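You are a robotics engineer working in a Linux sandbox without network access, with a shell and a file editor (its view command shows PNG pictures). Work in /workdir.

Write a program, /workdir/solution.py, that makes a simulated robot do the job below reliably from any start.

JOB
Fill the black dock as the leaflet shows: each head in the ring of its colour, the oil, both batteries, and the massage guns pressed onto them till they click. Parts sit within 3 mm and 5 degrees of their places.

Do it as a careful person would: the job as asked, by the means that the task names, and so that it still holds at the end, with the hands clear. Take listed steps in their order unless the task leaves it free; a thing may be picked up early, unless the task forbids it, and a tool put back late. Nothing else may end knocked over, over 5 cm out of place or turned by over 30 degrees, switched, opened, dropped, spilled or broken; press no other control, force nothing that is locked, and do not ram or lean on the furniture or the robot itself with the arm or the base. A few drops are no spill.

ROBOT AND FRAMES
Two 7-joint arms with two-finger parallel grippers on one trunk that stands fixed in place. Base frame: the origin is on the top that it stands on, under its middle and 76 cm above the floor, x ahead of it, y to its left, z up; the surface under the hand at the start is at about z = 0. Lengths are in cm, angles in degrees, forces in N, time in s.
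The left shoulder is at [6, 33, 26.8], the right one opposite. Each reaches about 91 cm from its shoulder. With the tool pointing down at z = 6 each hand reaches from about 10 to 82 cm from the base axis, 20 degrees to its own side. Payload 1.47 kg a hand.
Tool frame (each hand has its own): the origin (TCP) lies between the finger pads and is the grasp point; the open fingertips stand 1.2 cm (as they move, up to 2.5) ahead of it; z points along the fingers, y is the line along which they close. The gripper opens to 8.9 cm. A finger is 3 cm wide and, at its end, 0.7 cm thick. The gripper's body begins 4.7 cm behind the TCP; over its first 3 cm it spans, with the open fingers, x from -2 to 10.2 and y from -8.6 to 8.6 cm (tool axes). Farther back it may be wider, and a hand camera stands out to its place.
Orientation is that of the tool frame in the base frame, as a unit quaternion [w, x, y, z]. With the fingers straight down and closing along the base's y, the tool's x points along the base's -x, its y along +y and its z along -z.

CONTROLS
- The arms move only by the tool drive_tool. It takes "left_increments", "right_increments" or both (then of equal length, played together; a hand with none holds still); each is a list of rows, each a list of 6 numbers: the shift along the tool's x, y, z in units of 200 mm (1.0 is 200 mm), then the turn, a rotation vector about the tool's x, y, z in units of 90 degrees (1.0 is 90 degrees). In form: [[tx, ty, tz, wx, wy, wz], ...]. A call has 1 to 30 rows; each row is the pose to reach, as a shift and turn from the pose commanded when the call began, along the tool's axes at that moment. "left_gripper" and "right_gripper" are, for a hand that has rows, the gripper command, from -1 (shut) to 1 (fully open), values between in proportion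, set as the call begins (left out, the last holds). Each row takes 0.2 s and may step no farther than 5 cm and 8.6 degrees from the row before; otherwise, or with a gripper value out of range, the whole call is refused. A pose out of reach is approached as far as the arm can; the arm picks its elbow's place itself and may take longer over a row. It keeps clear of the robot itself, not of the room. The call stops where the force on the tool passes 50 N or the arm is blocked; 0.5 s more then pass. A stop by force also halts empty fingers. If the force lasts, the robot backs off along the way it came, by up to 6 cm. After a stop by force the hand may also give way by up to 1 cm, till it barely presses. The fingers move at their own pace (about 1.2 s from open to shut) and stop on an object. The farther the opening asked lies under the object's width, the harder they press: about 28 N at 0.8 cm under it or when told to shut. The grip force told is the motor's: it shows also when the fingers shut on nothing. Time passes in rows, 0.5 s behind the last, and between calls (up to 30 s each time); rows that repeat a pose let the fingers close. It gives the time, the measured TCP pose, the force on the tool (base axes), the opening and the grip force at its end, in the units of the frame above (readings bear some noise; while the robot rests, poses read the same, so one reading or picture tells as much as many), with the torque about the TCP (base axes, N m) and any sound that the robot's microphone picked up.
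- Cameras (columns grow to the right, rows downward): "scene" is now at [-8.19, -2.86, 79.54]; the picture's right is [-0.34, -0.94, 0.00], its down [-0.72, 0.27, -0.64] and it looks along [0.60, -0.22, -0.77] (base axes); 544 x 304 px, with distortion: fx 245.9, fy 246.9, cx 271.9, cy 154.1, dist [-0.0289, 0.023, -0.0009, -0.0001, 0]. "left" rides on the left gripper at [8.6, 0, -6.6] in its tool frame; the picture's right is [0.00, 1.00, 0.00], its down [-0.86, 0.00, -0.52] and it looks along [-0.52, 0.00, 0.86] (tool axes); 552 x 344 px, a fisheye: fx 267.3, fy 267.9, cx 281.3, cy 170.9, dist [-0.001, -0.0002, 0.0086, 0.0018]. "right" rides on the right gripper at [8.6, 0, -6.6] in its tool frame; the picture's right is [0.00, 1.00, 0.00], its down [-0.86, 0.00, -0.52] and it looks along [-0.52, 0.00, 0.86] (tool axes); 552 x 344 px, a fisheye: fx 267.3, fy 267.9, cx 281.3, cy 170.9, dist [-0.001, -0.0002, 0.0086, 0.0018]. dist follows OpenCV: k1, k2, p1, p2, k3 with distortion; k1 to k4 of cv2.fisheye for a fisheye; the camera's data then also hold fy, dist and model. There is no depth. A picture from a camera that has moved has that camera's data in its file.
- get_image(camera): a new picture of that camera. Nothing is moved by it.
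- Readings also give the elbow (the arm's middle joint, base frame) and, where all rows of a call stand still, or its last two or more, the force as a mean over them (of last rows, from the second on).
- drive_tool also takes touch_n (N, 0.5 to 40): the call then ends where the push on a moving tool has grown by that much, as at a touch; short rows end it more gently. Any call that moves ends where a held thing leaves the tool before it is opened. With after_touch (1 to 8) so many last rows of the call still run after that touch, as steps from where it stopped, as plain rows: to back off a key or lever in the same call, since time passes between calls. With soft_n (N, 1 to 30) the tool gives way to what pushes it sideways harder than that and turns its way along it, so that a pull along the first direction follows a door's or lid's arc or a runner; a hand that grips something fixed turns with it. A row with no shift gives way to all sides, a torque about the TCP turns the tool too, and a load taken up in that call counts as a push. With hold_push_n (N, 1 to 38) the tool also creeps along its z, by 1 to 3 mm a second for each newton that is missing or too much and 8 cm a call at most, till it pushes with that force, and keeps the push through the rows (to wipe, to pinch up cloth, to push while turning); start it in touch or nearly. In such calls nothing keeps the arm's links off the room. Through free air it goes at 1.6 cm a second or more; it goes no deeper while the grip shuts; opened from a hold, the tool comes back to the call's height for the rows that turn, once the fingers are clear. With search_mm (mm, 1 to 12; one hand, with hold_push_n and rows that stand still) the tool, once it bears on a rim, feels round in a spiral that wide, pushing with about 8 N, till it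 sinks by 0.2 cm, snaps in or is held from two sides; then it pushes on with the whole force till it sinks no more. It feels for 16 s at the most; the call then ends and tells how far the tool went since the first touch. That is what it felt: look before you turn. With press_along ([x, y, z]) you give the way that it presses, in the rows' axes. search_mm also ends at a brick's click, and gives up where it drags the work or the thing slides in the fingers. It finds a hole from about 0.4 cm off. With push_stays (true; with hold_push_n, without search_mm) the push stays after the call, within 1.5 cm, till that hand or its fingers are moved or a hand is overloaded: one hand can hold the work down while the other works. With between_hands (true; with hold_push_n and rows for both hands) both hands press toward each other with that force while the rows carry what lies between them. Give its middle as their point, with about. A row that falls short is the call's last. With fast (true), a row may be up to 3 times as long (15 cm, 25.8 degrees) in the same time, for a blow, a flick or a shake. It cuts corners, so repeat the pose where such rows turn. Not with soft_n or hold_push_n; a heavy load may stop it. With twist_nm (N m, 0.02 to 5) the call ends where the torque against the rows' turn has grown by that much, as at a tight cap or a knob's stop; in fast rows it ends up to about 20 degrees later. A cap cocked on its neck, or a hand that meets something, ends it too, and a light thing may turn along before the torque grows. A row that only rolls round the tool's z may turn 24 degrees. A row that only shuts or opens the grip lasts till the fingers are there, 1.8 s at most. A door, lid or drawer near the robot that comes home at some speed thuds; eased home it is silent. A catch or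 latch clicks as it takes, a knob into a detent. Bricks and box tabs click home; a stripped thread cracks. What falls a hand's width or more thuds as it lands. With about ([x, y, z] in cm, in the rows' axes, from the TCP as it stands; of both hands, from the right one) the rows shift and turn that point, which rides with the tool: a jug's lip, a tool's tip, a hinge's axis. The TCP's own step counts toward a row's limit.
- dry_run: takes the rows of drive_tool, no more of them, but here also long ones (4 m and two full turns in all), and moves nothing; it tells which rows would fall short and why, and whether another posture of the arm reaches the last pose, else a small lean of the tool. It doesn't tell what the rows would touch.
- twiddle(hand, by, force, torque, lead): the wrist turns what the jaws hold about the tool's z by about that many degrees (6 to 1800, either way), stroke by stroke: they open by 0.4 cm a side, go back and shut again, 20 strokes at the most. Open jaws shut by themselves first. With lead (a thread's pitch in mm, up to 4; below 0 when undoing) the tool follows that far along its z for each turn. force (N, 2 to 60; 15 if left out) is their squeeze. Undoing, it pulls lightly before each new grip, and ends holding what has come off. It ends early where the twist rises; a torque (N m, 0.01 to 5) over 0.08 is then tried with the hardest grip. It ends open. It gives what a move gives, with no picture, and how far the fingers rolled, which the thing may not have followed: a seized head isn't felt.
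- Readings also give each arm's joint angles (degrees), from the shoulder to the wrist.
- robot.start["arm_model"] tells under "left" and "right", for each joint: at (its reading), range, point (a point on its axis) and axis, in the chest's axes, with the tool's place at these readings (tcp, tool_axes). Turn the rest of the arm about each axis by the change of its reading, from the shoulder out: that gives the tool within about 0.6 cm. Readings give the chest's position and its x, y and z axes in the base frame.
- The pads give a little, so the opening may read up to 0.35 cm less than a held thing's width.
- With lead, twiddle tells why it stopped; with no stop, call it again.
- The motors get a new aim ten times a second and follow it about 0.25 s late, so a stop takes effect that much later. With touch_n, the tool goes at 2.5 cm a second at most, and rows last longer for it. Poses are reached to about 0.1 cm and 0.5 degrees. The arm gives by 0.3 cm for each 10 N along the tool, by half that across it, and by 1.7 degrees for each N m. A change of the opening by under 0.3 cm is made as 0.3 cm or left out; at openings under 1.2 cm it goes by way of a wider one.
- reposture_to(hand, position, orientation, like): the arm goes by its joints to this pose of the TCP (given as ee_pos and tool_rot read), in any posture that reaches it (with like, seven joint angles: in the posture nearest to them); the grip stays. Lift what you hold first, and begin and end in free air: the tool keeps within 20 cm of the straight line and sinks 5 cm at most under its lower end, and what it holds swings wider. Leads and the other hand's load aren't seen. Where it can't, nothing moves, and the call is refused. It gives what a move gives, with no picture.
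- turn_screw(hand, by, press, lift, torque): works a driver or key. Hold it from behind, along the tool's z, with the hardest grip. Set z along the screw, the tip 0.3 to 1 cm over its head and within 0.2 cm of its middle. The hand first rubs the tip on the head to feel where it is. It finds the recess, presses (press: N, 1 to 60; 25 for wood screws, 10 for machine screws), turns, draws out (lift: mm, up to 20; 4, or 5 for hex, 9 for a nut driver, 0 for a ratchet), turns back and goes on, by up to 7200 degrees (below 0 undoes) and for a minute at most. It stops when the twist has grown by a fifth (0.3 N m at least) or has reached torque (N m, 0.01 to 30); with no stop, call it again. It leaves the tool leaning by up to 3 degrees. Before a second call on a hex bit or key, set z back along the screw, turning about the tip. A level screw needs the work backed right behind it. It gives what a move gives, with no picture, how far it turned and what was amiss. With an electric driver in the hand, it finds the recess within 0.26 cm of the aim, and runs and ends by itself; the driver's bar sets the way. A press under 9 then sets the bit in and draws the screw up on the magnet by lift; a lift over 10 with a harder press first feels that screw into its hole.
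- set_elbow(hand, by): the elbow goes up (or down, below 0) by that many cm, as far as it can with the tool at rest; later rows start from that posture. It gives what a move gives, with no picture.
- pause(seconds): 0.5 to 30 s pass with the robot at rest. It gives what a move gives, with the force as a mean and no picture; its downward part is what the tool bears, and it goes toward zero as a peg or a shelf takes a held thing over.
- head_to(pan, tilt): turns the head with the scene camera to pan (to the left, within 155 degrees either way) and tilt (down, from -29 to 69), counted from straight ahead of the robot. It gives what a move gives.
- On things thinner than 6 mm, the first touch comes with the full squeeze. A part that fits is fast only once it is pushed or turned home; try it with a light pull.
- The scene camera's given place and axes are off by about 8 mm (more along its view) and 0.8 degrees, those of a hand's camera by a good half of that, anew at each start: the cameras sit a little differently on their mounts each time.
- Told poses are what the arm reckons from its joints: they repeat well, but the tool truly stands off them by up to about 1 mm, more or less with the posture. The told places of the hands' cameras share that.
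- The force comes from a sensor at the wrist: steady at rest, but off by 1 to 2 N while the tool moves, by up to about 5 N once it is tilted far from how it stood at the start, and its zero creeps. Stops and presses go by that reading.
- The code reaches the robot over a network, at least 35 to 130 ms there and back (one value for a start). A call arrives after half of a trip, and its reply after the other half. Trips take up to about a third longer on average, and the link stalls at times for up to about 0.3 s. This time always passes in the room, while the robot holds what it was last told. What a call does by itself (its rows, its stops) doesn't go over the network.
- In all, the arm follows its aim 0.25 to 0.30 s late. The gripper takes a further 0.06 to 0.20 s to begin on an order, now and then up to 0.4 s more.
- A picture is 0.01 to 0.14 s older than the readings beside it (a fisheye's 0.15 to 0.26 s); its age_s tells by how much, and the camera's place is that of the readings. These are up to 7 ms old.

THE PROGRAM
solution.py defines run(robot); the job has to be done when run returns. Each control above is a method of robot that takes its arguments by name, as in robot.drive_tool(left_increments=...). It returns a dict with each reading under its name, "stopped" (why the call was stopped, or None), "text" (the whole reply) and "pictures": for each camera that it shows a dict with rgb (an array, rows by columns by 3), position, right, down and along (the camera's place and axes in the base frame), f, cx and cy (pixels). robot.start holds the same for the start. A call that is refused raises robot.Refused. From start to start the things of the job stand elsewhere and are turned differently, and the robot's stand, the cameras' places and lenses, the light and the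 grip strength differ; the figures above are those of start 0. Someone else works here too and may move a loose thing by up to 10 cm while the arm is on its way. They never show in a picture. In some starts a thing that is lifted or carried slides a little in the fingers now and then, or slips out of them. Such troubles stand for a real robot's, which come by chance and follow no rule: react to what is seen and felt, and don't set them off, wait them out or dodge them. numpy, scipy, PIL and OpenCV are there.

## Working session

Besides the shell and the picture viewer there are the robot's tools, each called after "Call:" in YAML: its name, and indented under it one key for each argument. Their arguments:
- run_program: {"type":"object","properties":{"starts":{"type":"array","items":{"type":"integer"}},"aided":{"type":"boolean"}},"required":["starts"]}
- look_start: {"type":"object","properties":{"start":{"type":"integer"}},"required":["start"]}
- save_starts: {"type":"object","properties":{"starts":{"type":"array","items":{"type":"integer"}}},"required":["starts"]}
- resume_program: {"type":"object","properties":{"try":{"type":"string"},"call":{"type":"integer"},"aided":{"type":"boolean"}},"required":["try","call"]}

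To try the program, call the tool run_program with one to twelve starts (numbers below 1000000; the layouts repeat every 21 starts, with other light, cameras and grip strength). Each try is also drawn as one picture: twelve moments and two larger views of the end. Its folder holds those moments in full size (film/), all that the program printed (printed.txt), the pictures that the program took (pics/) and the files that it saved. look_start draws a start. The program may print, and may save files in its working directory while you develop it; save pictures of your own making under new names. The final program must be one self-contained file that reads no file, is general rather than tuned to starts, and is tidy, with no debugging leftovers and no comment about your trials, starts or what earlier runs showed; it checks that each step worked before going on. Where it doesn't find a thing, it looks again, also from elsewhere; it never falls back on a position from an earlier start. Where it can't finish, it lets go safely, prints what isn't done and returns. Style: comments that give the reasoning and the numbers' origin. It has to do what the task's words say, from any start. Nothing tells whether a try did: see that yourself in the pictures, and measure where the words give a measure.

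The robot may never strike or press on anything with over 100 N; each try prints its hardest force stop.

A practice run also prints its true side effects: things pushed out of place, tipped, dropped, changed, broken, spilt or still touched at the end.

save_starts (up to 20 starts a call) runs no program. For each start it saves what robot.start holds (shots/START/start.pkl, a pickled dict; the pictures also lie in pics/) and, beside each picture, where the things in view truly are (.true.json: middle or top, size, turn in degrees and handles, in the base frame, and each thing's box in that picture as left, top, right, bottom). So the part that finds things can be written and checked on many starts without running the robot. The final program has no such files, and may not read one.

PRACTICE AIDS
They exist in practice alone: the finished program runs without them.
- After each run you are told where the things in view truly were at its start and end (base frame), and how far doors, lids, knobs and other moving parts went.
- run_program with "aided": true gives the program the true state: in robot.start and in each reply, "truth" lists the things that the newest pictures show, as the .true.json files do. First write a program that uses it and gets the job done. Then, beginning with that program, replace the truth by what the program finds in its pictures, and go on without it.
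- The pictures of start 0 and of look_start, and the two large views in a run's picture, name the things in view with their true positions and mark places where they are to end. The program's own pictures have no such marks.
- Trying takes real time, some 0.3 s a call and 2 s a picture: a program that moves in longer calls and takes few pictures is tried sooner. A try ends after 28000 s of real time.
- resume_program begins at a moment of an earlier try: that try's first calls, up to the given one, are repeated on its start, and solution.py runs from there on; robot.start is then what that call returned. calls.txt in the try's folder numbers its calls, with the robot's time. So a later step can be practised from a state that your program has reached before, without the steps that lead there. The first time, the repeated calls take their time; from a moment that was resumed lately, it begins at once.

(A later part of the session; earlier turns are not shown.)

```bash
cd /workdir; cat src/a_geometry.py src/b_shapes.py src/c_arm.py
```

```text
import collections
import contextlib
import copy
import functools
import heapq
import itertools

import cv2
import numpy as np
from scipy.spatial import ConvexHull, cKDTree
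from scipy.spatial.transform import Rotation

# ---------------------------------------------------------------------------------------------
# Geometry. Lengths are in cm, angles in degrees, poses are 4 x 4 matrices.
# ---------------------------------------------------------------------------------------------

X, Y, Z = np.eye(3)


def unit(v):
    return v / (np.linalg.norm(v, axis=-1, keepdims=True) + 1e-12)


def pose(position=(0, 0, 0), axes=np.eye(3)):
    result = np.eye(4)
    result[:3, :3], result[:3, 3] = axes, position
    return result


def turn(axis, degrees):
    return pose(axes=Rotation.from_rotvec(axis * np.radians(degrees)).as_matrix())


def inverse(p):
    return pose(-p[:3, 3] @ p[:3, :3], p[:3, :3].T)


def apply(p, points):
    return points @ p[:3, :3].T + p[:3, 3]


def apply_all(poses, point):
    return poses[:, :3, :3] @ point + poses[:, :3, 3]


def spin(p):
    """A pose's turn as a rotation vector, in radians."""
    return Rotation.from_matrix(p[:3, :3]).as_rotvec()


def angle_between(a, b):
    return np.degrees(np.arccos(np.clip(unit(a) @ unit(b), -1, 1)))


def heading(v):
    return np.degrees(np.arctan2(v[1], v[0]))


def wrap(degrees, period=360):
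    return (degrees + period / 2) % period - period / 2


def gap(a, b):
    """The distance and the angle between two poses."""
    cosine = (np.trace(a[:3, :3].T @ b[:3, :3]) - 1) / 2
    return np.linalg.norm(a[:3, 3] - b[:3, 3]), np.degrees(np.arccos(np.clip(cosine, -1, 1)))


class Solid:
    """A convex piece of one colour, kept as its corners and as the planes of its faces."""

    def __init__(self, colour, corners):
        hull = ConvexHull(corners)
        self.colour = colour
        self.corners = hull.points[hull.vertices]
        self.triangles = hull.points[hull.simplices]
        self.normals = hull.equations[:, :3]
        self.planes = np.unique(hull.equations.round(4), axis=0)
        self.centre = (self.corners.min(0) + self.corners.max(0)) / 2
        self.radius = np.linalg.norm(self.corners - self.centre, axis=1).max()

    def distance(self, points):
        """How far points lie outside (below 0: inside); off a corner it errs on the near side."""
        return (points @ self.planes[:, :3].T + self.planes[:, 3]).max(1)

    def entry(self, eye, rays):
        """How far from the eye each ray enters the piece (inf: it passes by)."""
        depth = np.full(len(rays), np.inf)
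        to_centre = self.centre - eye
        near = np.flatnonzero(to_centre @ to_centre - (rays @ to_centre) ** 2 < self.radius ** 2)
        if len(near):
            slope = rays[near] @ self.planes[:, :3].T + 1e-12
            reach = -(self.planes[:, :3] @ eye + self.planes[:, 3]) / slope
            first = np.where(slope < 0, reach, 0).max(1)
            last = np.where(slope > 0, reach, np.inf).min(1)
            depth[near] = np.where(first < last, first, np.inf)
        return depth

    def sample(self, spacing):
        """Points about that far apart on the surface, and their normals."""
        points, normals = [], []
        for (a, b, c), normal in zip(self.triangles, self.normals):
            count = int(max(np.linalg.norm(b - a), np.linalg.norm(c - a)) / spacing * 2) + 2
            u, v = (np.mgrid[:count, :count].reshape(2, -1, 1) + 0.3) / count
            points.append((a + u * (b - a) + v * (c - a))[(u + v)[:, 0] < 1])
            normals.append(np.tile(normal, (len(points[-1]), 1)))
        points, normals = np.vstack(points), np.vstack(normals)
        cells = np.c_[np.floor(points / spacing), np.round(0.8 * normals)]
        keep = np.unique(cells, axis=0, return_index=True)[1]
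        return points[keep], normals[keep]


def section(z, width, depth, corner=None):
    """A level outline about the z axis: an ellipse, or a rectangle with rounded corners."""
    a = np.radians(np.arange(28) * 360 / 28 + 180 / 28)
    c, s = np.cos(a), np.sin(a)
    if corner is None:
        return np.c_[width / 2 * c, depth / 2 * s, np.full(28, z)] * [1.004, 1.004, 1]
    return np.c_[np.sign(c) * (width / 2 - corner) + corner * c,
                 np.sign(s) * (depth / 2 - corner) + corner * s, np.full(28, z)]


def loft(colour, sections, at=np.eye(4)):
    return Solid(colour, apply(at, np.vstack([section(*s) for s in sections])))


def lathe(colour, profile, at=np.eye(4)):
    """A turned piece from (height, radius) pairs."""
    return loft(colour, [(z, 2 * r, 2 * r) for z, r in profile], at)


def egg(z, radius, half_height, start=-80):
    """The profile of an ellipsoid, from the latitude start to its top."""
    a = np.radians(np.linspace(start, 84, 10))
    return list(zip(z + half_height * np.sin(a), radius * np.cos(a)))


def block(colour, xs, ys, zs):
    return Solid(colour, np.array(list(itertools.product(xs, ys, zs)), float))


# ---------------------------------------------------------------------------------------------
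# The things of the job, as measured from pictures and by touch. Each has its origin under its
# middle (a gun: under its handle) and its z upward when it stands as it does in the dock.
# ---------------------------------------------------------------------------------------------

class Shape:
    """Convex pieces, and points spread evenly over their outer surface.

    key: the colour by which it is sought. period: the turn about z after which it looks the
    same (0: it is round). rests: the ways it can lie besides standing, as turns from upright.
    yaws: the turns at which it is sought, if not all.
    """

    def __init__(self, solids, key=None, period=360, rests=(), spacing=0.4, yaws=None):
        self.solids, self.key, self.period, self.yaws = solids, key, period, yaws
        self.rests = [np.eye(4)] + [turn(*rest) for rest in rests]
        self.corners = np.vstack([solid.corners for solid in solids])
        self.centre = (self.corners.min(0) + self.corners.max(0)) / 2
        self.radius = np.linalg.norm(self.corners - self.centre, axis=1).max()
        self.height = self.corners[:, 2].max()
        self.spacing = spacing

    def skin(self):
        """Points on the outer surface, their normals and their colours."""
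        points, normals, colours = [], [], []
        for solid in self.solids:
            p, n = solid.sample(self.spacing)
            bare = np.ones(len(p), bool)
            for other in self.solids:
                if other is not solid:
                    bare &= other.distance(p + 0.01 * n) > 0
            points.append(p[bare])
            normals.append(n[bare])
            colours += [solid.colour] * bare.sum()
        return np.vstack(points), np.vstack(normals), np.array(colours)

    def marks(self):
        """Some 200 points of the skin. Small patches and the key colour count for more."""
        colours = self.skin[2]
        groups = [np.flatnonzero(colours == colour) for colour in sorted(set(colours) - {''})]
        shares = np.array([len(group) ** 0.5 for group in groups])
        key = sorted(set(colours) - {''}).index(self.key)
        shares[key] = max(shares[key], 0.4 * shares.sum())
        draw = np.random.default_rng(0)
        keep = np.hstack([draw.permutation(group)[:int(200 * share / shares.sum())]
                          for group, share in zip(groups, shares)])
        return [values[keep] for values in self.skin]

    def halo(self):
        """Some 200 points outside the shape's hull, at various distances, and their normals."""
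        hull = Solid('', np.vstack([solid.corners for solid in self.solids if solid.colour]))
        points, normals = hull.sample(self.spacing)
        flanks = 1 + 9 * (abs(normals[:, 2]) < 0.7)     # they make the outline as seen from above
        keep = np.random.default_rng(0).choice(len(points), 200, p=flanks / flanks.sum())
        away = np.linspace(0.5, 4, 200)[:, None] * self.spacing
        return points[keep] + away * normals[keep], normals[keep]


def head(colour, crown, period=0, rests=((Y, 90), (Y, 180))):
    """All heads share a black stem and a collar of their own colour."""
    stem = lathe('black', [(0, 0.55), (0.2, 0.7), (2.2, 0.7)])
    collar = lathe(colour, [(2.2, 1.1), (3.0, 1.1)])
    return Shape([stem, collar] + crown, colour, period, rests)


def rod(colour, start, end, radius):
    sphere = lathe(colour, egg(0, radius, radius)).corners
    return Solid(colour, np.r_[sphere + start, sphere + end])


def fork_crown():
    crown = [rod('blue', (-1.05, 0, 3.43), (1.05, 0, 3.43), 0.61)]
    for side in (-1, 1):
        crown += [rod('blue', (side * 1.05, 0, 3.43), (side * 1.41, 0, 4.0), 0.61),
                  rod('blue', (side * 1.41, 0, 4.0), (side * 1.41, 0, 5.7), 0.62),
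                  lathe('blue', egg(5.74, 0.77, 0.77), pose((side * 1.41, 0, 0)))]
    return crown


BARREL_HEIGHT = 8.6
BARREL = pose((0, 0, BARREL_HEIGHT)) @ turn(X, 90)      # its z runs toward the nose, the gun's -y
BATTERY_SHOULDER = 5.5

SHAPES = {
    'cushion': head('white', [
        lathe('white', [(3.0, 1.3), (3.35, 1.73), (3.95, 1.73), (4.25, 1.4)]),
        lathe('white', [(4.15, 1.4), (4.45, 1.75), (5.15, 1.75), (5.45, 1.4)]),
        lathe('white', [(5.35, 1.4), (5.65, 1.69), (5.88, 1.69), (6.1, 1.47)])]),
    'wedge': head('yellow', [loft('yellow', [(2.9, 2.1, 2.1), (4.0, 3.65, 2.27), (5.3, 4.07, 1.25),
                                             (6.37, 4.24, 0.5, 0.15)])], 180, [(X, 88)]),
    'fork': head('blue', fork_crown(), 180, [(X, 95)]),
    'bullet': head('red', [lathe('red', egg(4.1, 1.2, 2.74, -24))], rests=[(Y, 90)]),
    'flat': head('green', [lathe('green', [(3.0, 1.1), (3.55, 1.88), (4.86, 1.88), (5.17, 1.73)])]),
    'ball': head('orange', [lathe('orange', egg(4.8, 2.09, 2.09, -62) + egg(4.8, 2.09, 2.09, -54))],
                 rests=[(Y, 72)]),
    'oil': Shape([lathe('purple', [(0, 1.6), (0.1, 1.7), (2.55, 1.7)]),
                  lathe('white', [(2.55, 1.7), (7.1, 1.7)]),
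                  lathe('purple', [(7.1, 1.7), (7.5, 1.66), (8.2, 1.38), (8.4, 0.8)]),
                  lathe('white', [(8.4, 1.05), (9.95, 1.05)])], 'purple', 0, [(Y, 90)]),
    'battery': Shape([loft('teal', [(0, 3.4, 4.0, 0.85), (BATTERY_SHOULDER, 3.4, 4.0, 0.85)]),
                      loft('black', [(BATTERY_SHOULDER, 2.18, 2.76, 0.4), (7.0, 2.18, 2.76, 0.4),
                                     (7.2, 2.0, 2.56, 0.4)]),
                      block('', (-0.7, 0.7), (-0.8, 0.8), (7.2, 7.22))], 'teal', 180, [(X, 90), (Y, 90)]),
    'gun': Shape([loft('black', [(0, 3.42, 4.06, 0.95), (4.3, 3.28, 3.7, 0.95)]),
                  loft('black', [(4.3, 3.28, 3.7, 0.95), (7.6, 3.42, 4.06, 0.95)]),
                  lathe('grey', [(-5.2, 2.4), (-5.1, 2.5), (1.25, 2.5)], BARREL),
                  lathe('teal', [(1.25, 2.5), (1.7, 2.5)], BARREL),
                  lathe('grey', [(1.7, 2.5), (3.1, 2.5), (4.05, 2.17), (4.75, 1.47)], BARREL),
                  lathe('steel', [(4.75, 1.02), (6.15, 1.02)], BARREL),
                  lathe('black', [(-5.23, 1.5), (-5.2, 1.5)], BARREL)],
                 'teal', 360, [(Y, 90), (Y, -90), (X, -90)], 0.5),
}

# The dock's places in the leaflet's order. All holes end 0.8 cm over the table. In these poses
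# the fork and the wedge lie along their row and the guns' noses point at the heads.
DOCK_TOP = 2.8
HOLE_FLOOR = 0.8
RINGS = {'cushion': (7.5, -1.4), 'wedge': (0, -1.4), 'fork': (-7.5, -1.4),
         'bullet': (7.5, -7.2), 'flat': (0, -7.2), 'ball': (-7.5, -7.2)}
WELL = (0, 6.0)
POCKETS = [(7.5, 6.0), (-7.5, 6.0)]
PLACES = ([(kind, pose((*xy, HOLE_FLOOR))) for kind, xy in [*RINGS.items(), ('oil', WELL)]]
          + [('battery', pose((*xy, HOLE_FLOOR))) for xy in POCKETS]
          + [('gun', pose((*xy, HOLE_FLOOR + BATTERY_SHOULDER))) for xy in POCKETS])


def dock_solids():
    """The slab, with rings and holes laid on it as thin discs. A blank colour may look any way."""
    solids = [block('slate', (-11.8, 11.8), (-10, 10), (0, DOCK_TOP))]
    rings = [(SHAPES[kind].key, xy, 1.68, 1.0) for kind, xy in RINGS.items()]
    for colour, xy, outer, inner in rings + [('', WELL, 2.1, 1.85)]:
        at = pose((*xy, DOCK_TOP))
        solids += [lathe(colour, [(0, outer), (0.02, outer)], at),
                   lathe('black', [(0, inner), (0.04, inner)], at)]
    return solids + [loft('', [(0, 4.1, 4.7, 1), (0.02, 4.1, 4.7, 1)], pose((*xy, DOCK_TOP)))
                     for xy in POCKETS]


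def tray_solids():
    """The floor, a peg for a gun, three sockets for heads on the side far from the robot, the rim."""
    solids = [loft('tray', [(0, 27.2, 17.7, 1.2), (0.4, 27.2, 17.7, 1.2)]),
              block('tray', (-2.1, 2.1), (3, 5), (0, 1.9))]
    solids += [lathe('tray', [(0, 1.15), (1.9, 1.15)], pose((x, -4.7, 0))) for x in (-8, 0, 8)]
    for side in (-1, 1):
        solids += [block('tray', (-12.8, 12.8), (side * 8.4, side * 8.85), (0, 1.3)),
                   block('tray', (side * 13.15, side * 13.6), (-8.1, 8.1), (0, 1.3))]
    return solids


def leaflet_solids():
    """A board that leans back on a strut. It is told by how its foot stands out against the table."""
    board = [Solid(colour, np.array([(x, y, z) for x in (-21, 21) for y, z in outline]))
             for colour, outline in (('paper', ((-9.65, 0), (-6.7, 5), (-6.7, 0))),
                                     ('', ((-6.7, 0), (-6.7, 5), (6.2, 26.5), (9.65, 0))))]
    return board + [block('table', (-23, 23), (-12.5, -8), (0, 0.02)),
                    block('', (-24, 24), (-13.5, -7), (0, 0.01))]


SHAPES['dock'] = Shape(dock_solids(), 'slate', spacing=0.6)
SHAPES['tray'] = Shape(tray_solids(), 'tray', 180, spacing=0.8)
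SHAPES['leaflet'] = Shape(leaflet_solids(), 'paper', spacing=1.0, yaws=range(50, 131, 5))     # it faces the work


class Thing:
    def __init__(self, kind, where, shape=None):
        self.kind, self.pose, self.shape = kind, where, shape or SHAPES[kind]
        self.riders = []            # the things that go along when this one is moved
        self.false_alarms = 0       # how often it was thought gone and then found where it had been

    def move_to(self, where):
        for rider in self.riders:
            rider.pose = where @ inverse(self.pose) @ rider.pose
        self.pose = where

    @property
    def centre(self):
        return apply(self.pose, self.shape.centre)

    @property
    def tilt(self):
        return angle_between(self.pose[:3, 2], Z)

    @property
    def points(self):
        return apply(self.pose, self.shape.skin[0])

    def distance(self, points):
        local = apply(inverse(self.pose), points)
        return np.min([solid.distance(local) for solid in self.shape.solids], axis=0)


def floor_under(points, scene):
    """The height of what a part would stand on at these points."""
    floors = np.zeros(len(points))
< truncated lines 339-348 >
...d moves.
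# ---------------------------------------------------------------------------------------------

# The joints of an arm stretched upward, from its shoulder (robot.start["arm_model"]). They turn
# about z and y by turns; the left arm counts its z joints the other way round.
SHOULDERS = {'left': np.array([6, 33, 26.79]), 'right': np.array([6, -33, 26.79])}
JOINT_SIGNS = {'left': np.array([-1, 1, -1, 1, -1, 1, -1]), 'right': np.ones(7)}
JOINT_POINTS = np.array([(0, 0, 0), (0, 0, 0), (0, 0, 29.3), (5.25, 0, 29.3), (-2.5, 0, 63.55),
                         (-2.5, 0, 63.55), (-10.1, 0, 73.25)])
JOINT_AXES = np.array([Z, Y, Z, Y, Z, Y, Z])
STRETCHED_TOOL = pose((-10.1, 0, 88.24)) @ turn(Z, 180)
# The joints' ranges less 8 degrees: at a limit the robot swings its elbow to make up for it.
# It does so too where the wrist (joint 6) is straight, so that is kept bent. So is the elbow
# (joint 4, straight at 23 degrees), which is also kept up (joint 3).
JOINT_LOW = np.array([-167, -108, -70, 45, -130, 10, -167])
JOINT_HIGH = np.array([167, 110, 70, 165, 130, 140, 167])
# The links' housings as chains of spheres: joint that carries them, radius, line of centres.
# The shoulder, 5 cm in radius, passes so close over the leaflet in plain reaching that the error
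# of seeing would bar it, so only its core is counted.
HOUSINGS = [(1, 3.0, [(0, 8, 0), (0, 8, 11), (0, 0, 14), (0, 0, 20)]),
            (2, 4.8, [(0, 0, 20), (4, 0, 29), (5.25, -6, 29.3)]),
            (3, 4.6, [(5.25, -10, 29.3), (-1.5, -9, 41), (-2.5, 0, 42), (-2.5, 0, 48)]),
            (4, 4.2, [(-2.5, 0, 48), (-2.5, -4, 63)]),
            (5, 4.3, [(-2.5, 0, 63.5), (-10.1, 0, 64), (-10.1, 0, 72)])]
SPHERES = [(joint, radius, point) for joint, radius, line in HOUSINGS
           for a, b in zip(line, line[1:]) for point in np.linspace(a, b, 4)]
SPHERE_JOINTS, SPHERE_RADII, SPHERE_CENTRES = map(np.array, zip(*SPHERES))

BACK = -13              # no camera sees behind the robot, so the elbows keep ahead of this x
FULL_OPENING = 8.9
OVER_LOOSE_PARTS = 15   # a gun in a tray reaches up to 11.5 cm, the fingertips 2.5 cm below the TCP
DOWN = turn(Y, 180)
TINTS = np.arange(-0.8, 1.2, 0.02)      # steps for the logarithms of red over green and over blue


def link_poses(side, joints):
    angles = np.radians(joints) * JOINT_SIGNS[side]
    steps = np.tile(np.eye(4), (7, 1, 1))
    steps[:, :3, :3] = Rotation.from_rotvec(JOINT_AXES * angles[:, None]).as_matrix()
    steps[:, :3, 3] = JOINT_POINTS - np.einsum('nij,nj->ni', steps[:, :3, :3], JOINT_POINTS)
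    steps[0, :3, 3] += SHOULDERS[side]
    return np.array(list(itertools.accumulate(steps, np.matmul)))


def housings(side, joints):
    links = link_poses(side, joints)[SPHERE_JOINTS]
    return np.einsum('nij,nj->ni', links[:, :3, :3], SPHERE_CENTRES) + links[:, :3, 3]


def follow(side, joints, path):
    """The joint angles along a path, or None if the arm cannot go it.

    The robot takes the least joint motion that does each step, so the same is done here.
    """
    postures = []
    for goal in path:
        for _ in range(6):
            links = link_poses(side, joints)
            tool = links[-1] @ STRETCHED_TOOL
            error = np.r_[(goal[:3, 3] - tool[:3, 3]) / 100, spin(goal @ inverse(tool))]
            if np.abs(error).max() < 2e-3:
                break
            axes = np.einsum('nij,nj->ni', links[:, :3, :3], JOINT_AXES)
            points = np.einsum('nij,nj->ni', links[:, :3, :3], JOINT_POINTS) + links[:, :3, 3]
            jacobian = np.c_[np.cross(axes, tool[:3, 3] - points) / 100, axes].T * JOINT_SIGNS[side]
            step = jacobian.T @ np.linalg.solve(jacobian @ jacobian.T + 1e-5 * np.eye(6), error)
            joints = joints + np.degrees(step)
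        else:
            return None
        if (joints < JOINT_LOW).any() or (joints > JOINT_HIGH).any():
            return None
        postures.append(joints)
    return postures


def fingertip(opening):
    """How far the fingertips stand ahead of the TCP: they swing on links 5.5 cm long."""
    return np.sqrt(5.5 ** 2 - (opening / 2 - 0.9) ** 2) - 3.0


@functools.lru_cache(None)
def gripper(tenths):
    """The gripper in the tool frame, opened by so many tenths of a cm."""
    inner, tip = tenths / 20, fingertip(tenths / 10)
    solids = [block('robot', (-2.5, 2.5), (-5.2, 5.2), (-9, -4.7)),
              block('robot', (-3.8, 3.8), (-5.2, 5.2), (-15, -7)),
              block('robot', (-6, -3), (-1.8, 1.8), (-12, -8)),
              block('robot', (3.8, 8), (-1.5, 1.5), (-13, -9.5)),
              block('robot', (7.5, 11.5), (-1.6, 1.6), (-10.5, -6.4))]
    fingers = []
    for side in (-1, 1):
        for half_width, outline in (
                (1.6, [(0, 0), (0.75, 0), (1.4, -1.3), (1.4, -4), (0, -4)]),
                (1.3, [(0, -3.9), (1.6, -3.3), (4.9, -7), (4.9, -8.5), (-1, -7)])):
            fingers.append(Solid('robot', np.array([(x, side * (inner + y), tip + z)
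                                                    for x in (-half_width, half_width)
                                                    for y, z in outline])))
    return Shape(fingers), Shape(solids, spacing=1.0)


def gripper_points(opening):
    return np.vstack([shape.skin[0] for shape in gripper(round(opening * 10))])


def hand_pose(position, yaw, lean=(0, 0, 0)):
    """A tool that points down, turned by yaw (180: its camera away from the robot), then leant."""
    leaning = Rotation.from_rotvec(lean, degrees=True).as_matrix()
    return pose(position, leaning) @ turn(Z, yaw) @ DOWN


def yaw_and_lean(tool):
    lean = unit(np.cross(-Z, tool[:3, 2])) * angle_between(-Z, tool[:3, 2])
    return heading(Rotation.from_rotvec(-lean, degrees=True).apply(-tool[:3, 0])), lean


def shifted(p, by):
    return pose(by) @ p


def glide(start, goal, long_way=False, step=2.8):
    """Poses from start to goal, easing in and out.

    The fastest step is 1.5 times the mean one, so that rows keep under 5 cm and 8.6 degrees.
    """
    (yaw0, lean0), (yaw1, lean1) = yaw_and_lean(start), yaw_and_lean(goal)
    swing = wrap(yaw1 - yaw0)
    swing -= 360 * np.sign(swing) * long_way
    shift = goal[:3, 3] - start[:3, 3]
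    count = int(max(np.linalg.norm(shift) / step,
                    (abs(swing) + np.linalg.norm(lean1 - lean0)) / 5.4)) + 2
    t = np.arange(1, count + 1) / count
    return [hand_pose(start[:3, 3] + s * shift, yaw0 + s * swing, lean0 + s * (lean1 - lean0))
            for s in t * t * (3 - 2 * t)]


class Room:
    """Tells how far the robot keeps from the table, a set of things and loose points."""

    FAR = 1.6       # no wider gap is ever asked for

    def __init__(self, things, points):
        self.things = things
        clouds = [thing.points for thing in things] + [points]
        self.owners = np.repeat(np.arange(len(clouds)), [len(cloud) for cloud in clouds])
        self.tree = cKDTree(np.vstack(clouds))

    def clearance(self, points):
        distance, nearest = self.tree.query(points, distance_upper_bound=self.FAR)
        least = min(distance.min(), points[:, 2].min(), self.FAR)
        # Close to a thing its skin's points are too far apart to tell, so its faces are asked.
        owners = self.owners[nearest[distance < 1]]
        for owner in np.unique(owners[owners < len(self.things)]):
            least = min(least, self.things[owner].distance(points[distance < 1][owners == owner]).min())
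        return least

    def arm_clearance(self, side, joints):
        centres = housings(side, joints)
        distance = self.tree.query(centres, distance_upper_bound=10)[0]
        return (np.min([distance, centres[:, 2], centres[:, 0] - BACK], axis=0) - SPHERE_RADII).min()


class Setback(Exception):
    """A step did not work; the robot looks again and tries anew."""


class Arm:
    # Where an arm waits: over its own side, high enough to clear the leaflet (26.5 cm) even
    # where reposture_to sinks by 5 cm, and with the elbow up.
    HOMES = {'left': ((45, 40, 36), (-10, -15, 0, 112, 0, 84, -10)),
             'right': ((48, -48, 36), (-20, -5, 0, 102, 0, 83, -20))}

    def __init__(self, robot, side, readings):
        self.robot, self.side, self.readings = robot, side, readings
        self.home = hand_pose(self.HOMES[side][0], 180)
        self.mount = np.eye(4)      # the camera's true pose from its told one
        self.calibrated = False
        self.tints = np.zeros((len(TINTS) - 1,) * 2)    # how often the camera has seen each
        self.load = None            # the Thing in the fingers
        self.hold = None            # its pose in the tool frame
        self.width = None           # the opening at which the fingers met it

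    def bulk_at_home(self):
        centres = housings(self.side, np.array(self.HOMES[self.side][1]))
        return np.vstack([apply(self.home, gripper_points(FULL_OPENING)[::10])]
                         + [centres + np.outer(SPHERE_RADII, way) for way in (X, -X, Y, -Y, -Z)])

    def reading(self, name):
        return np.array(self.readings[f'{self.side}_{name}'], float)

    @property
    def tool(self):
        w, x, y, z = self.reading('tool_rot')
        return pose(self.reading('ee_pos'), Rotation.from_quat([x, y, z, w]).as_matrix())

    @property
    def joints(self):
        return self.reading('joint angles')

    @property
    def opening(self):
        return float(np.clip(self.reading('width'), 0, FULL_OPENING))

    def call(self, control, **arguments):
        reply = getattr(self.robot, control)(**arguments)
        self.readings.update(reply)
        return reply

    def drive(self, path, opening=None, **options):
        """Send the tool along poses. Returns the last reply, which tells of any stop."""
        if opening is not None:
            options[f'{self.side}_gripper'] = float(np.clip(2 * opening / FULL_OPENING - 1, -1, 1))
        base = self.tool
        for first in range(0, len(path), 30):
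            steps = [inverse(base) @ p for p in path[first:first + 30]]
            rows = [[*(step[:3, 3] / 20).tolist(), *(spin(step) / (np.pi / 2)).tolist()]
                    for step in steps]
            reply = self.call('drive_tool', **{f'{self.side}_increments': rows}, **options)
            if reply['stopped']:
                break
            base = base @ steps[-1]
        return reply

    def go(self, path, opening=None):
        """Go through free air. The last pose is repeated till the arm has caught up with it."""
        stopped = self.drive(path + [path[-1]] * 2, opening)['stopped']
        if stopped:
            raise Setback(stopped)
        if gap(self.tool, path[-1])[0] > 1:
            raise Setback(f'the {self.side} arm fell short of a pose')

    def move(self, goal, opening=None):
        self.go(glide(self.tool, goal), opening)

    def feel(self, goal, force, step=0.5):
        """Go straight toward goal till something is met. Returns how much of the way is left."""
        start = self.tool
        count = int(gap(start, goal)[0] / step) + 1
        self.drive([pose(p, goal[:3, :3]) for p in
                    np.linspace(start[:3, 3], goal[:3, 3], count + 1)[1:]] + [goal], touch_n=force)
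        return (goal[:3, 3] - self.tool[:3, 3]) @ unit(goal[:3, 3] - start[:3, 3])

    def feel_for_hole(self, force):
        """Presses the load down on the rim that it has met, and feels round till it sinks in."""
        self.drive([self.tool] * 3, hold_push_n=force, search_mm=4, press_along=(-self.tool[2, :3]).tolist())

    def set_fingers(self, opening):
        self.drive([self.tool] * 2, opening)

    def raise_elbow(self):
        """Round trips of the hand let the elbow sag to one side, which shows in the third joint."""
        if abs(self.joints[2]) > 25:
            with contextlib.suppress(self.robot.Refused):
                self.call('set_elbow', hand=self.side, by=30)

    def unfold(self):
        """Rise and go home by the joints, which also puts the elbow back up."""
        position, joints = self.HOMES[self.side]
        x, y, z, w = Rotation.from_matrix(self.home[:3, :3]).as_quat().tolist()
        with contextlib.suppress(self.robot.Refused):
            self.drive(glide(self.tool, shifted(self.tool, Z * max(position[2] - self.tool[2, 3], 0))),
                       None if self.load else FULL_OPENING)
            self.call('reposture_to', hand=self.side, position=list(position),
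                      orientation=[w, x, y, z], like=list(joints))

    def strain(self, tools):
        """A cost for leaning and for twisting the wrist, for many tool poses at once.

        It is endless out of reach: the wrist, 24.7 cm behind the TCP, gets 69 cm from the shoulder.
        """
        tools = np.reshape(tools, (-1, 4, 4))
        wrists = apply_all(tools, -24.7 * Z) - SHOULDERS[self.side]
        leans = np.degrees(np.arccos(np.clip(-tools[:, 2, 2], -1, 1)))
        twists = wrap(heading([tools[:, 0, 0] - tools[:, 1, 1], tools[:, 1, 0] + tools[:, 0, 1]])
                      - heading(wrists.T))
        return np.where(np.linalg.norm(wrists, axis=1) < 69, leans ** 2 / 30 + twists ** 2 / 400, np.inf)

    def route(self, onward, room, opening, load=None, start=None):
        """A way up, across as low as is clear, and down, from which the poses onward can be gone.

        load: points of a carried thing in the tool frame. start: a pose and posture to begin at.
        Returns the way and the posture at the end of onward, or None.
        """
        (tool, joints), goal = start or (self.tool, self.joints), onward[0]
        points = gripper_points(opening)[::5]
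        if load is not None:
            points = np.vstack([points, load[::3]])
        # Where the hand starts or ends close to something, it must at least come no closer.
        least = min([0.7] + [room.clearance(apply(p, points)) for p in (tool, goal)]) - 0.2
        # A load is carried low in case it slips; an empty hand clears all that may have been moved.
        lowest = max(tool[2, 3], goal[2, 3], OVER_LOOSE_PARTS if load is None else 0)
        for long_way in (False, True):
            for height in lowest + np.arange(0, max(38 - lowest, 1), 2):
                up, over = (shifted(p, Z * (height - p[2, 3])) for p in (tool, goal))
                across = glide(up, over, long_way)
                if any(room.clearance(apply(p, points)) < 1.5 for p in across):
                    continue
                path = ((glide(tool, up) if height > tool[2, 3] else []) + across
                        + (glide(over, goal) if height > goal[2, 3] else []))
                postures = follow(self.side, joints, path + onward)
                if postures is None:
                    break
                if (all(room.arm_clearance(self.side, q) > 1 for q in postures)
                        and all(room.clearance(apply(p, points)) > least for p in path)):
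                    return path, postures[-1]
        return None
```

```bash
cd /workdir; tail -n 14 src/b_shapes.py; cat src/d_vision.py
```

```text
    def distance(self, points):
        local = apply(inverse(self.pose), points)
        return np.min([solid.distance(local) for solid in self.shape.solids], axis=0)


def floor_under(points, scene):
    """The height of what a part would stand on at these points."""
    floors = np.zeros(len(points))
    for thing in scene:
        if thing.kind in ('tray', 'dock'):
            base = thing.shape.solids[0]
            inside = base.distance(apply(inverse(thing.pose), points) * (1, 1, 0) + base.centre) < 0
            floors[inside] = base.corners[:, 2].max()
    return floors


# ---------------------------------------------------------------------------------------------
# Seeing with the hand cameras. Colours tell roughly where a thing is; fitting its outline to the
# picture's edges then places it to a few tenths of a millimetre.
# ---------------------------------------------------------------------------------------------

# Hue from, hue to and least saturation of the bright colours. The table's wood has a hue of
# about 38 and a saturation under 0.5.
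HUES = {'red': (-20, 12, 0.4), 'orange': (12, 36, 0.62), 'yellow': (36, 70, 0.58),
        'green': (95, 156, 0.3), 'teal': (156, 198, 0.28), 'blue': (200, 245, 0.36),
        'purple': (248, 315, 0.24)}
LABELS = ['unseen', 'wood', 'black', 'dark', 'light', 'white', *HUES]
# How well each label of a pixel goes with a thing's colour, in light and in shade.
LOOKS = {'black': {'black': 1, 'dark': 0.85}, 'slate': {'dark': 1, 'black': 0.9, 'light': 0.6},
         'grey': {'light': 1, 'white': 1, 'dark': 1}, 'tray': {'light': 1, 'white': 1, 'dark': 1},
         'steel': {'light': 1, 'white': 1, 'dark': 1, 'black': 1, 'wood': 0.5},
         'white': {'white': 1, 'light': 0.75, 'dark': 0.3},
         'paper': {'light': 1, 'white': 1, 'dark': 0.9, 'black': 0.8}, 'table': {'wood': 1},
         **{colour: {colour: 1} for colour in HUES}}
MATCH = {colour: np.array([looks.get(label, 0) for label in LABELS]) for colour, looks in LOOKS.items()}
LIT_WOOD = np.array([1.0, 0.89, 0.69])      # the table's colour where the grey trays look grey
TABLE = ((20, -95), (76, 45))               # the part of the table that the arms can work on
FIELD = 295                                 # pixels from the centre: beyond is the fisheye's rim


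def on_table(points):
    return ((points[:, :2] > TABLE[0]) & (points[:, :2] < TABLE[1])).all(1)


def thinned(points, spacing):
    return points[np.unique(np.round(points / spacing), axis=0, return_index=True)[1]]


def balanced(picture, tally):
    """The picture freed of its camera's cast and exposure, with the lit wood as the reference.

    A cast can make grey look like wood. But most pixels are of one of these two tints, and no
    cast changes the step between them. tally counts the tints in all of a camera's pictures.
    """
    rgb = picture.astype(np.float32) / 255
    sample = cv2.resize(rgb, None, fx=0.25, fy=0.25, interpolation=cv2.INTER_AREA).reshape(-1, 3)
    sample = sample[sample.min(1) > 0.3 * np.median(sample)]
    tints = np.log(sample[:, :1] / sample[:, 1:])
    tally += np.histogram2d(*tints.T, bins=[TINTS, TINTS])[0]
    counts = cv2.GaussianBlur(tally, (0, 0), 1)
    step = np.round(-np.log(LIT_WOOD[1:]) / (TINTS[1] - TINTS[0])).astype(int)
    pairs = counts * np.roll(counts, step, (0, 1))
    wood_tint = TINTS[list(np.unravel_index(pairs.argmax(), pairs.shape))]
    wood = sample[np.linalg.norm(tints - wood_tint, axis=1) < 0.15]
    if len(wood) < 150:
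        return rgb * (LIT_WOOD * np.exp([0, *wood_tint]) / np.percentile(sample, 80)).astype(np.float32)
    lit = np.median(wood[wood[:, 0] >= np.percentile(wood[:, 0], 60)], axis=0)
    return rgb * (LIT_WOOD / lit).astype(np.float32)


def label_pixels(rgb):
    hue, saturation, value = cv2.split(cv2.cvtColor(cv2.GaussianBlur(rgb, (0, 0), 0.7),
                                                    cv2.COLOR_RGB2HSV))
    # A white part is hardly lighter than a tray, so it is told by outshining what lies round it.
    around = cv2.medianBlur(np.clip(value * 150, 0, 255).astype(np.uint8), 81) / 150
    tests = {colour: ((hue - low) % 360 < high - low) & (saturation > least) & (value > 0.16)
             for colour, (low, high, least) in HUES.items()}
    tests.update(black=value < 0.3, wood=(abs(hue - 38) < 25) & (saturation > 0.21),
                 dark=value < 0.6, white=value > 1.14 * around)
    return np.select(list(tests.values()), [LABELS.index(name) for name in tests],
                     LABELS.index('light'))


class View:
    """A picture from a hand's camera, with what that hand hides in it."""

    def __init__(self, picture, arm):
        self.arm, self.tool = arm, arm.tool
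        self.rgb = balanced(picture['rgb'], arm.tints)
        self.labels = label_pixels(self.rgb)
        axes = Rotation.from_matrix(np.array([picture[k] for k in ('right', 'down', 'along')]).T)
        self.told = pose(picture['position'], axes.as_matrix())
        self.focal = np.array([picture['f'], picture['fy']])
        self.middle = np.array([picture['cx'], picture['cy']])
        self.lens = np.array(picture['dist'], float)
        self.blockers = [Thing('fingers', arm.tool, gripper(round(arm.opening * 10))[0])]
        if arm.load:
            self.blockers.append(Thing(arm.load.kind, arm.tool @ arm.hold))

    @property
    def camera(self):
        return self.told @ self.arm.mount

    @property
    def eye(self):
        return self.camera[:3, 3]

    def project(self, points):
        local = apply(inverse(self.camera), points)
        off_axis = np.hypot(local[..., 0], local[..., 1]) + 1e-9
        angle = np.arctan2(off_axis, local[..., 2])
        bent = angle * np.polyval([*self.lens[::-1], 1], angle * angle)
        return local[..., :2] * (bent / off_axis)[..., None] * self.focal + self.middle

    def rays(self, pixels):
        flat = (pixels - self.middle) / self.focal
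        bent = np.linalg.norm(flat, axis=1, keepdims=True)
        angle = bent / np.polyval([*self.lens[::-1], 1], bent * bent)
        return np.c_[unit(flat) * np.sin(angle), np.cos(angle)] @ self.camera[:3, :3].T

    def shows(self, pixels):
        # The gripper's body fills the lowest rows.
        height, width = self.labels.shape
        return ((pixels > 5).all(-1) & (pixels < (width - 6, height - 20)).all(-1)
                & (np.linalg.norm(pixels - self.middle, axis=-1) < FIELD))

    def labels_at(self, points):
        pixels = self.project(points)
        shown = self.shows(pixels)
        x, y = np.moveaxis(np.where(shown[..., None], pixels + 0.5, 0).astype(int), -1, 0)
        return self.labels[y, x] * shown

    def cast(self, points, things):
        """Where the line of sight to each point first meets a thing: distance, solid, colour."""
        rays = unit(points - self.eye)
        depth = np.full(len(rays), np.inf)
        solids = np.full(len(rays), None)
        for thing in things:
            to_centre = thing.centre - self.eye
            near = np.flatnonzero(to_centre @ to_centre - (rays @ to_centre) ** 2
                                  < thing.shape.radius ** 2)
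            if len(near):
                eye, local = apply(inverse(thing.pose), self.eye), rays[near] @ thing.pose[:3, :3]
                for solid in thing.shape.solids:
                    entry = solid.entry(eye, local)
                    nearer = entry < depth[near]
                    depth[near[nearer]], solids[near[nearer]] = entry[nearer], solid
        return depth, solids, np.array([s.colour if s else 'nothing' for s in solids], object)

    def without(self, things, but=()):
        """The view with the pixels blanked that these things account for, but for some colours."""
        height, width = self.labels.shape
        grid = np.stack(np.meshgrid(np.arange(1.5, width, 4), np.arange(1.5, height, 4)), -1)
        met = self.cast(self.eye + self.rays(grid.reshape(-1, 2)), things)[2]
        covered = ~np.isin(met, ['nothing', *but]).reshape(grid.shape[:2])
        covered = cv2.resize(covered.astype(np.uint8), (width, height), interpolation=cv2.INTER_NEAREST)
        view = copy.copy(self)
        view.labels = np.where(cv2.dilate(covered, np.ones((5, 5), np.uint8)), 0, self.labels)
        return view

    def scene_for(self, thing, scene):
        hand = self.blockers[:1] if thing is self.arm.load else self.blockers
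        return [thing] + hand + [other for other in scene if other is not thing]

    def outline(self, thing, scene):
        """Points where the thing's visible colours end, the outward normals there, the colours."""
        eye = apply(inverse(thing.pose), self.eye)
        points, normals, owners = [], [], []
        for solid in thing.shape.solids:
            sight = unit(solid.centre - eye)
            across = unit(np.cross(sight, (0.3, 0.5, 0.8)))
            rays = solid.corners - eye
            flat = (rays @ np.c_[across, np.cross(sight, across)]
                    / np.maximum(rays @ sight, 1e-3)[:, None])
            starts = solid.corners[cv2.convexHull(flat.astype(np.float32), returnPoints=False)[:, 0]]
            ends = np.roll(starts, -1, 0)
            planes = np.cross(unit(starts - eye), unit(ends - eye))
            lengths = np.linalg.norm(planes, axis=1) * self.focal[0]
            total = np.cumsum(lengths)
            at = np.arange(0, total[-1], max(2.5, total[-1] / 130))
            side = np.searchsorted(total, at, 'right')
            part = ((total[side] - at) / lengths[side])[:, None]
            points.append(starts[side] * part + ends[side] * (1 - part))
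            normals.append(unit(planes[side]) * -np.sign(planes[side] @ sight)[:, None])
            owners += [solid] * len(side)
        points = apply(thing.pose, np.vstack(points))
        normals, owners = np.vstack(normals) @ thing.pose[:3, :3].T, np.array(owners)
        shown = self.shows(self.project(points))
        points, normals, owners = points[shown], normals[shown], owners[shown]
        pixel = normals * np.linalg.norm(points - self.eye, axis=1, keepdims=True) / self.focal[0]
        _, solids, colours = self.cast(np.r_[points - 0.7 * pixel, points + 2 * pixel],
                                       self.scene_for(thing, scene))
        inside, outside = np.split(colours, 2)
        keep = ((solids[:len(points)] == owners) & (inside != outside) & (outside != 'robot')
                & (inside != '') & (outside != ''))
        return points[keep], normals[keep], inside[keep]

    def edges(self, points, normals, colours, reach):
        """Seeks an edge along each normal, within reach pixels, that has the colour on its inside.

        Returns its offset in pixels, its strength, and the pixels that a cm makes there.
        """
        pixels = self.project(points)
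        outward = (self.project(points + 0.01 * normals) - pixels) / 0.01
        scale = np.linalg.norm(outward, axis=1)
        outward /= scale[:, None]
        offsets = np.arange(-reach - 2.25, reach + 2.3, 0.5)
        line = pixels[:, None] + outward[:, None] * offsets[:, None]
        sideways = outward[:, None, ::-1] * (1, -1)
        profile = sum(cv2.remap(self.rgb, (line + k * sideways).astype(np.float32), None,
                                cv2.INTER_CUBIC) for k in (-1, 0, 1)) / 3
        strength = np.linalg.norm(profile[:, 3:] - profile[:, :-3], axis=2)
        labels = cv2.remap(self.labels.astype(np.uint8), line.astype(np.float32), None,
                           cv2.INTER_NEAREST)
        inside = np.take_along_axis(np.array([MATCH[colour] for colour in colours]), labels, 1)
        offsets = offsets[:-3] + 0.75
        behind = inside[:, np.maximum(np.arange(len(offsets)) - 2, 0)]
        merit = strength * (0.25 + behind) * np.exp(-0.8 * (offsets / reach) ** 2)
        rows, best = np.arange(len(points)), merit.argmax(1)
        for _ in range(3):
            best = np.clip(best, 1, len(offsets) - 2)
            before, peak, after = (strength[rows, best + k] for k in (-1, 0, 1))
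            found = offsets[best] + 0.5 * np.clip(
                0.5 * (before - after) / np.minimum(before - 2 * peak + after, -1e-6), -1, 1)
            best = best + (after > peak) - (before > peak).astype(int)
        return found, peak, scale


def nudge(changes):
    """The pose of a shift and a rotation vector; also for many at once."""
    poses = np.tile(np.eye(4), (*changes.shape[:-1], 1, 1))
    poses[..., :3, 3] = changes[..., :3]
    poses[..., :3, :3] = Rotation.from_rotvec(changes[..., 3:]).as_matrix()
    return poses


class Belief:
    """Where a thing is expected, and how far it may be off: cm and degrees along the given axes."""

    def __init__(self, thing, shifts, turns, axes=np.eye(3), centre=None):
        self.thing, self.expected = thing, thing.pose
        self.pivot = thing.shape.centre if centre is None else centre
        self.weights = np.kron(np.eye(2), axes.T) / np.r_[shifts, np.radians(turns)][:, None]

    def error(self):
        return np.r_[apply(self.thing.pose, self.pivot) - apply(self.expected, self.pivot),
                     spin(self.thing.pose @ inverse(self.expected))]


def sliding(thing, rise=1e-3):
    return Belief(thing, (2, 2, rise), (1e-3, 1e-3, 15))


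def tumbled(thing):
    return Belief(thing, (2, 2, 1), (15, 15, 15))


# The hands' cameras sit some 0.4 cm and 0.5 degrees off their told places.
MOUNT_WEIGHTS = np.diag(1 / np.r_[[0.4] * 3, np.radians([0.5] * 3)])
EDGE_NOISE = 1.0    # pixels; well above one point's scatter, as neighbours share their errors


def fit(beliefs, views, scene, reaches=(8, 5, 3, 2), calibrate=None):
    """Moves things till their outlines lie on the pictures' edges (Gauss-Newton).

    calibrate: an arm whose camera's mount is fitted along with them.
    """
    size = 6 * len(beliefs) + 6
    for reach in reaches:
        slopes, offsets, weights = [np.zeros((0, size))], [[]], [[]]
        priors, errors = np.eye(size), np.zeros(size)
        for i, belief in enumerate(beliefs):
            own = slice(6 * i, 6 * i + 6)
            priors[own, own], errors[own] = belief.weights, belief.error()
            pivot = apply(belief.thing.pose, belief.pivot)
            for view in views:
                points, normals, colours = view.outline(belief.thing, scene)
                if len(points) == 0:
                    continue
                offset, strength, scale = view.edges(points, normals, colours, reach)
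                slope = np.zeros((len(points), size))
                slope[:, own] = np.c_[normals, np.cross(points - pivot, normals)]
                if view.arm is calibrate:
                    axes = view.camera[:3, :3]
                    slope[:, -6:] = -np.c_[normals @ axes, np.cross(points - view.eye, normals) @ axes]
                slopes.append(slope * scale[:, None])
                offsets.append(offset)
                weights.append(np.clip(strength / 0.2, 0, 1) ** 2 / EDGE_NOISE ** 2)
        if calibrate:
            priors[-6:, -6:] = MOUNT_WEIGHTS
            errors[-6:] = np.r_[calibrate.mount[:3, 3], spin(calibrate.mount)]
        slopes, offsets, weights = np.vstack(slopes), np.hstack(offsets), np.hstack(weights)
        stiffness, change = priors.T @ priors, np.zeros(size)
        for width in np.geomspace(reach, max(reach / 6, 0.5), 6):
            trust = slopes.T * weights / (1 + ((offsets - slopes @ change) / width) ** 2)
            change = np.linalg.solve(trust @ slopes + stiffness, trust @ offsets - stiffness @ errors)
        for belief, step in zip(beliefs, change.reshape(-1, 6)):
            pivot = pose(apply(belief.thing.pose, belief.pivot))
            belief.thing.move_to(pivot @ nudge(step) @ inverse(pivot) @ belief.thing.pose)
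        if calibrate:
            calibrate.mount = calibrate.mount @ nudge(change[-6:])


# Things that are really there score 0.5 to 0.9, mistaken ones seldom over 0.4.
LIKELY, CERTAIN = 0.4, 0.55


def judge(thing, views, scene):
    """How well the pictures bear a thing out (0 to 1), and how many of them show enough of it."""
    points, normals, colours = thing.shape.marks
    points, normals = apply(thing.pose, points), normals @ thing.pose[:3, :3].T
    matches, hits, witnesses = [], [], 0
    for view in views:
        facing = np.sum(normals * unit(view.eye - points), 1) > 0.3
        labels = view.labels_at(points)
        depth = view.cast(points, view.scene_for(thing, scene))[0]
        seen = facing & (labels > 0) & (depth > np.linalg.norm(points - view.eye, axis=1) - 0.1)
        witnesses += seen.sum() > 0.4 * facing.sum()
        matches += [MATCH[colour][label] for colour, label in zip(colours[seen], labels[seen])]
        rim, outward, inside = view.outline(thing, scene)
        if len(rim):
            offset, strength, scale = view.edges(rim, outward, inside, 3)
            beyond = np.array(LABELS)[view.labels_at(rim + 4 * outward / scale[:, None])]
            goes_on = (beyond == inside) & np.isin(beyond, list(HUES))
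            hits += list((abs(offset) < 0.7 + 0.04 * scale) & (strength > 0.07) & ~goes_on)
    if not matches or not hits:
        return 0, 0
    return np.mean(matches) * np.mean(hits), witnesses


def colour_scores(shape, poses, views, every=1):
    """For many poses at once: do the shape's colours show, and does its key colour end with it?"""
    points, normals, colours = (values[::every] for values in shape.marks)
    halo, halo_normals = (values[::every] for values in shape.halo)
    axes, origins = poses[:, :3, :3].transpose(0, 2, 1), poses[:, None, :3, 3]
    match = np.array([MATCH[colour] for colour in colours]) ** 3     # favours the plain cases
    gain, seen, spill, rims = np.zeros((4, len(poses)))
    for view in views:
        sight = np.einsum('hij,hj->hi', axes, unit(view.eye - apply_all(poses, shape.centre)))
        facing, labels = np.maximum(sight @ normals.T, 0), view.labels_at(points @ axes + origins)
        gain += (facing * match[np.arange(len(points)), labels]).sum(1)
        seen += (facing * np.where(labels > 0, 1, 0.3)).sum(1)
        labels = view.labels_at(halo @ axes + origins)
        rim = (abs(sight @ halo_normals.T + 0.15) < 0.5) & (labels > 0)
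        spill += (rim & (MATCH[shape.key][labels] == 1)).sum(1)
        rims += rim.sum(1)
    return gain / (seen + 1e-6) * (1 - spill / (rims + 1))


def polish(belief, views, spreads=(0.3, 0.2, 0.12, 0.07)):
    """Moves a thing to where its colours match best, in ever smaller shares of its leeway."""
    thing, draw = belief.thing, np.random.default_rng(0)
    for spread in spreads:
        pivot = pose(apply(thing.pose, belief.pivot))
        steps = np.linalg.solve(belief.weights, draw.normal(0, spread, (6, 60))).T
        poses = pivot @ nudge(np.vstack([np.zeros(6), steps])) @ inverse(pivot) @ thing.pose
        thing.move_to(poses[colour_scores(thing.shape, poses, views).argmax()])
    return thing.pose


def guesses(shape, rest, views, scene):
    """Poses in which the shape, lying so, would put its key colour on pixels of that colour."""
    points, normals, colours = shape.skin
    keyed = (colours == shape.key) & ((normals @ rest[:3, :3].T)[:, 2] > 0.2)
    anchor = apply(rest, (points[keyed] if keyed.any() else points).mean(0))
    height = anchor[2] - apply(rest, shape.corners)[:, 2].min()
    found, draw = [], np.random.default_rng(0)
    for view in views:
        rays = view.rays(np.argwhere(MATCH[shape.key][view.labels] == 1)[:, ::-1])
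        rays = rays[rays[:, 2] < -0.3]
        spots = view.eye + rays * (height - view.eye[2]) / rays[:, 2:]
        # Scattering closes the gaps that glare and other colours leave.
        spots[:, :2] += draw.normal(0, 0.1 * shape.radius, (len(spots), 2))
        spots = thinned(spots[on_table(spots)], 2 * shape.spacing)
        floors = floor_under(spots, scene)
        found.append(spots + (spots - view.eye) * (floors / (height - view.eye[2]))[:, None])
    spots = thinned(np.vstack(found), 2 * shape.spacing)
    yaws = shape.yaws or range(0, (shape.period if abs(rest[2, 2]) > 0.99 else 360) or 1, 15)
    poses = np.array([turn(Z, yaw) @ pose(-anchor) @ rest for yaw in yaws])
    poses = np.repeat(poses[None], len(spots), 0)
    poses[..., :3, 3] += spots[:, None]
    return poses.reshape(-1, 4, 4)


def likeliest(shape, poses, views, count, least):
    """The few poses, well apart from each other, that the colours speak for most."""
    if len(poses) > 2000:
        rough = np.hstack([colour_scores(shape, batch, views, every=5)
                           for batch in np.array_split(poses, len(poses) // 2000)])
        poses = poses[np.argsort(-rough)[:2000]]
    scores, centres = colour_scores(shape, poses, views), apply_all(poses, shape.centre)
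    found = []
    while len(found) < count and scores.max(initial=0) > least:
        best = scores.argmax()
        found.append(poses[best])
        # The product of two turns' matrices is over 2.4 where they differ by under 45 degrees.
        alike = np.einsum('hij,ij->h', poses[:, :3, :3], poses[best, :3, :3]) > 2.4
        scores[alike & (np.linalg.norm(centres - centres[best], axis=1) < 0.3 * shape.radius)] = 0
    return found


def calibrate_roughly(arm, views, dock, leeway):
    """Shifts a camera's mount so that its views, each by itself, see the dock in one place."""
    rows, shifts = [np.diag(0.1 / np.array([leeway, leeway, 1, 1, 1]))], [np.zeros(5)]
    for view in views:
        seen = Thing('dock', dock.pose)
        polish(sliding(seen), [view], (0.4, 0.2, 0.1))
        fit([sliding(seen, rise=1)], [view], [], (8, 6, 4, 3, 2))
        score, witnesses = judge(seen, [view], [])
        if witnesses and score > LIKELY:
            rows.append(np.c_[np.eye(3, 2), -view.camera[:3, :3]])
            shifts.append(seen.centre - dock.centre)
    x, y, *mount = np.linalg.lstsq(np.vstack(rows), np.hstack(shifts), rcond=None)[0]
    dock.move_to(shifted(dock.pose, (x, y, 0)))
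    arm.mount = arm.mount @ pose(mount)


def measure_hold(view, scene):
    """Fits the load anew. Tells whether it could be made out.

    One view tells its turn and its distance worse than the grip keeps them: as a rule it stays
    put or sinks straight down. So a swing about the pads, and then a slide aside, is believed
    only where it explains the picture clearly better.
    """
    arm, part, closing = view.arm, view.arm.load, view.tool[:3, 1]
    level = unit(np.cross(closing, Z))
    axes, between_pads = np.c_[level, closing, np.cross(level, closing)], apply(inverse(arm.hold), Z)
    best, where = 0, view.tool @ arm.hold
    for aside, swing, handicap in ((0.03, 0.05, 0), (0.03, 0.05, 0.03), (0.1, 15, 0.1),
                                   (1, 0.05, 0.12), (0.3, 70, 0.15)):
        part.pose = view.tool @ arm.hold
        roll = min(swing / 2, 2)
        belief = Belief(part, (aside, 0.08, 1), (roll, swing, roll), axes, between_pads)
        if handicap:
            polish(belief, [view], (0.8, 0.8, 0.5, 0.3, 0.2, 0.1, 0.05))
        fit([belief], [view], scene)
        score, witnesses = judge(part, [view], scene)
        if witnesses and score > LIKELY and score - handicap > best:
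            best, where = score - handicap, part.pose
    part.pose = view.blockers[1].pose = where
    arm.hold = inverse(view.tool) @ where
    return best > 0
```

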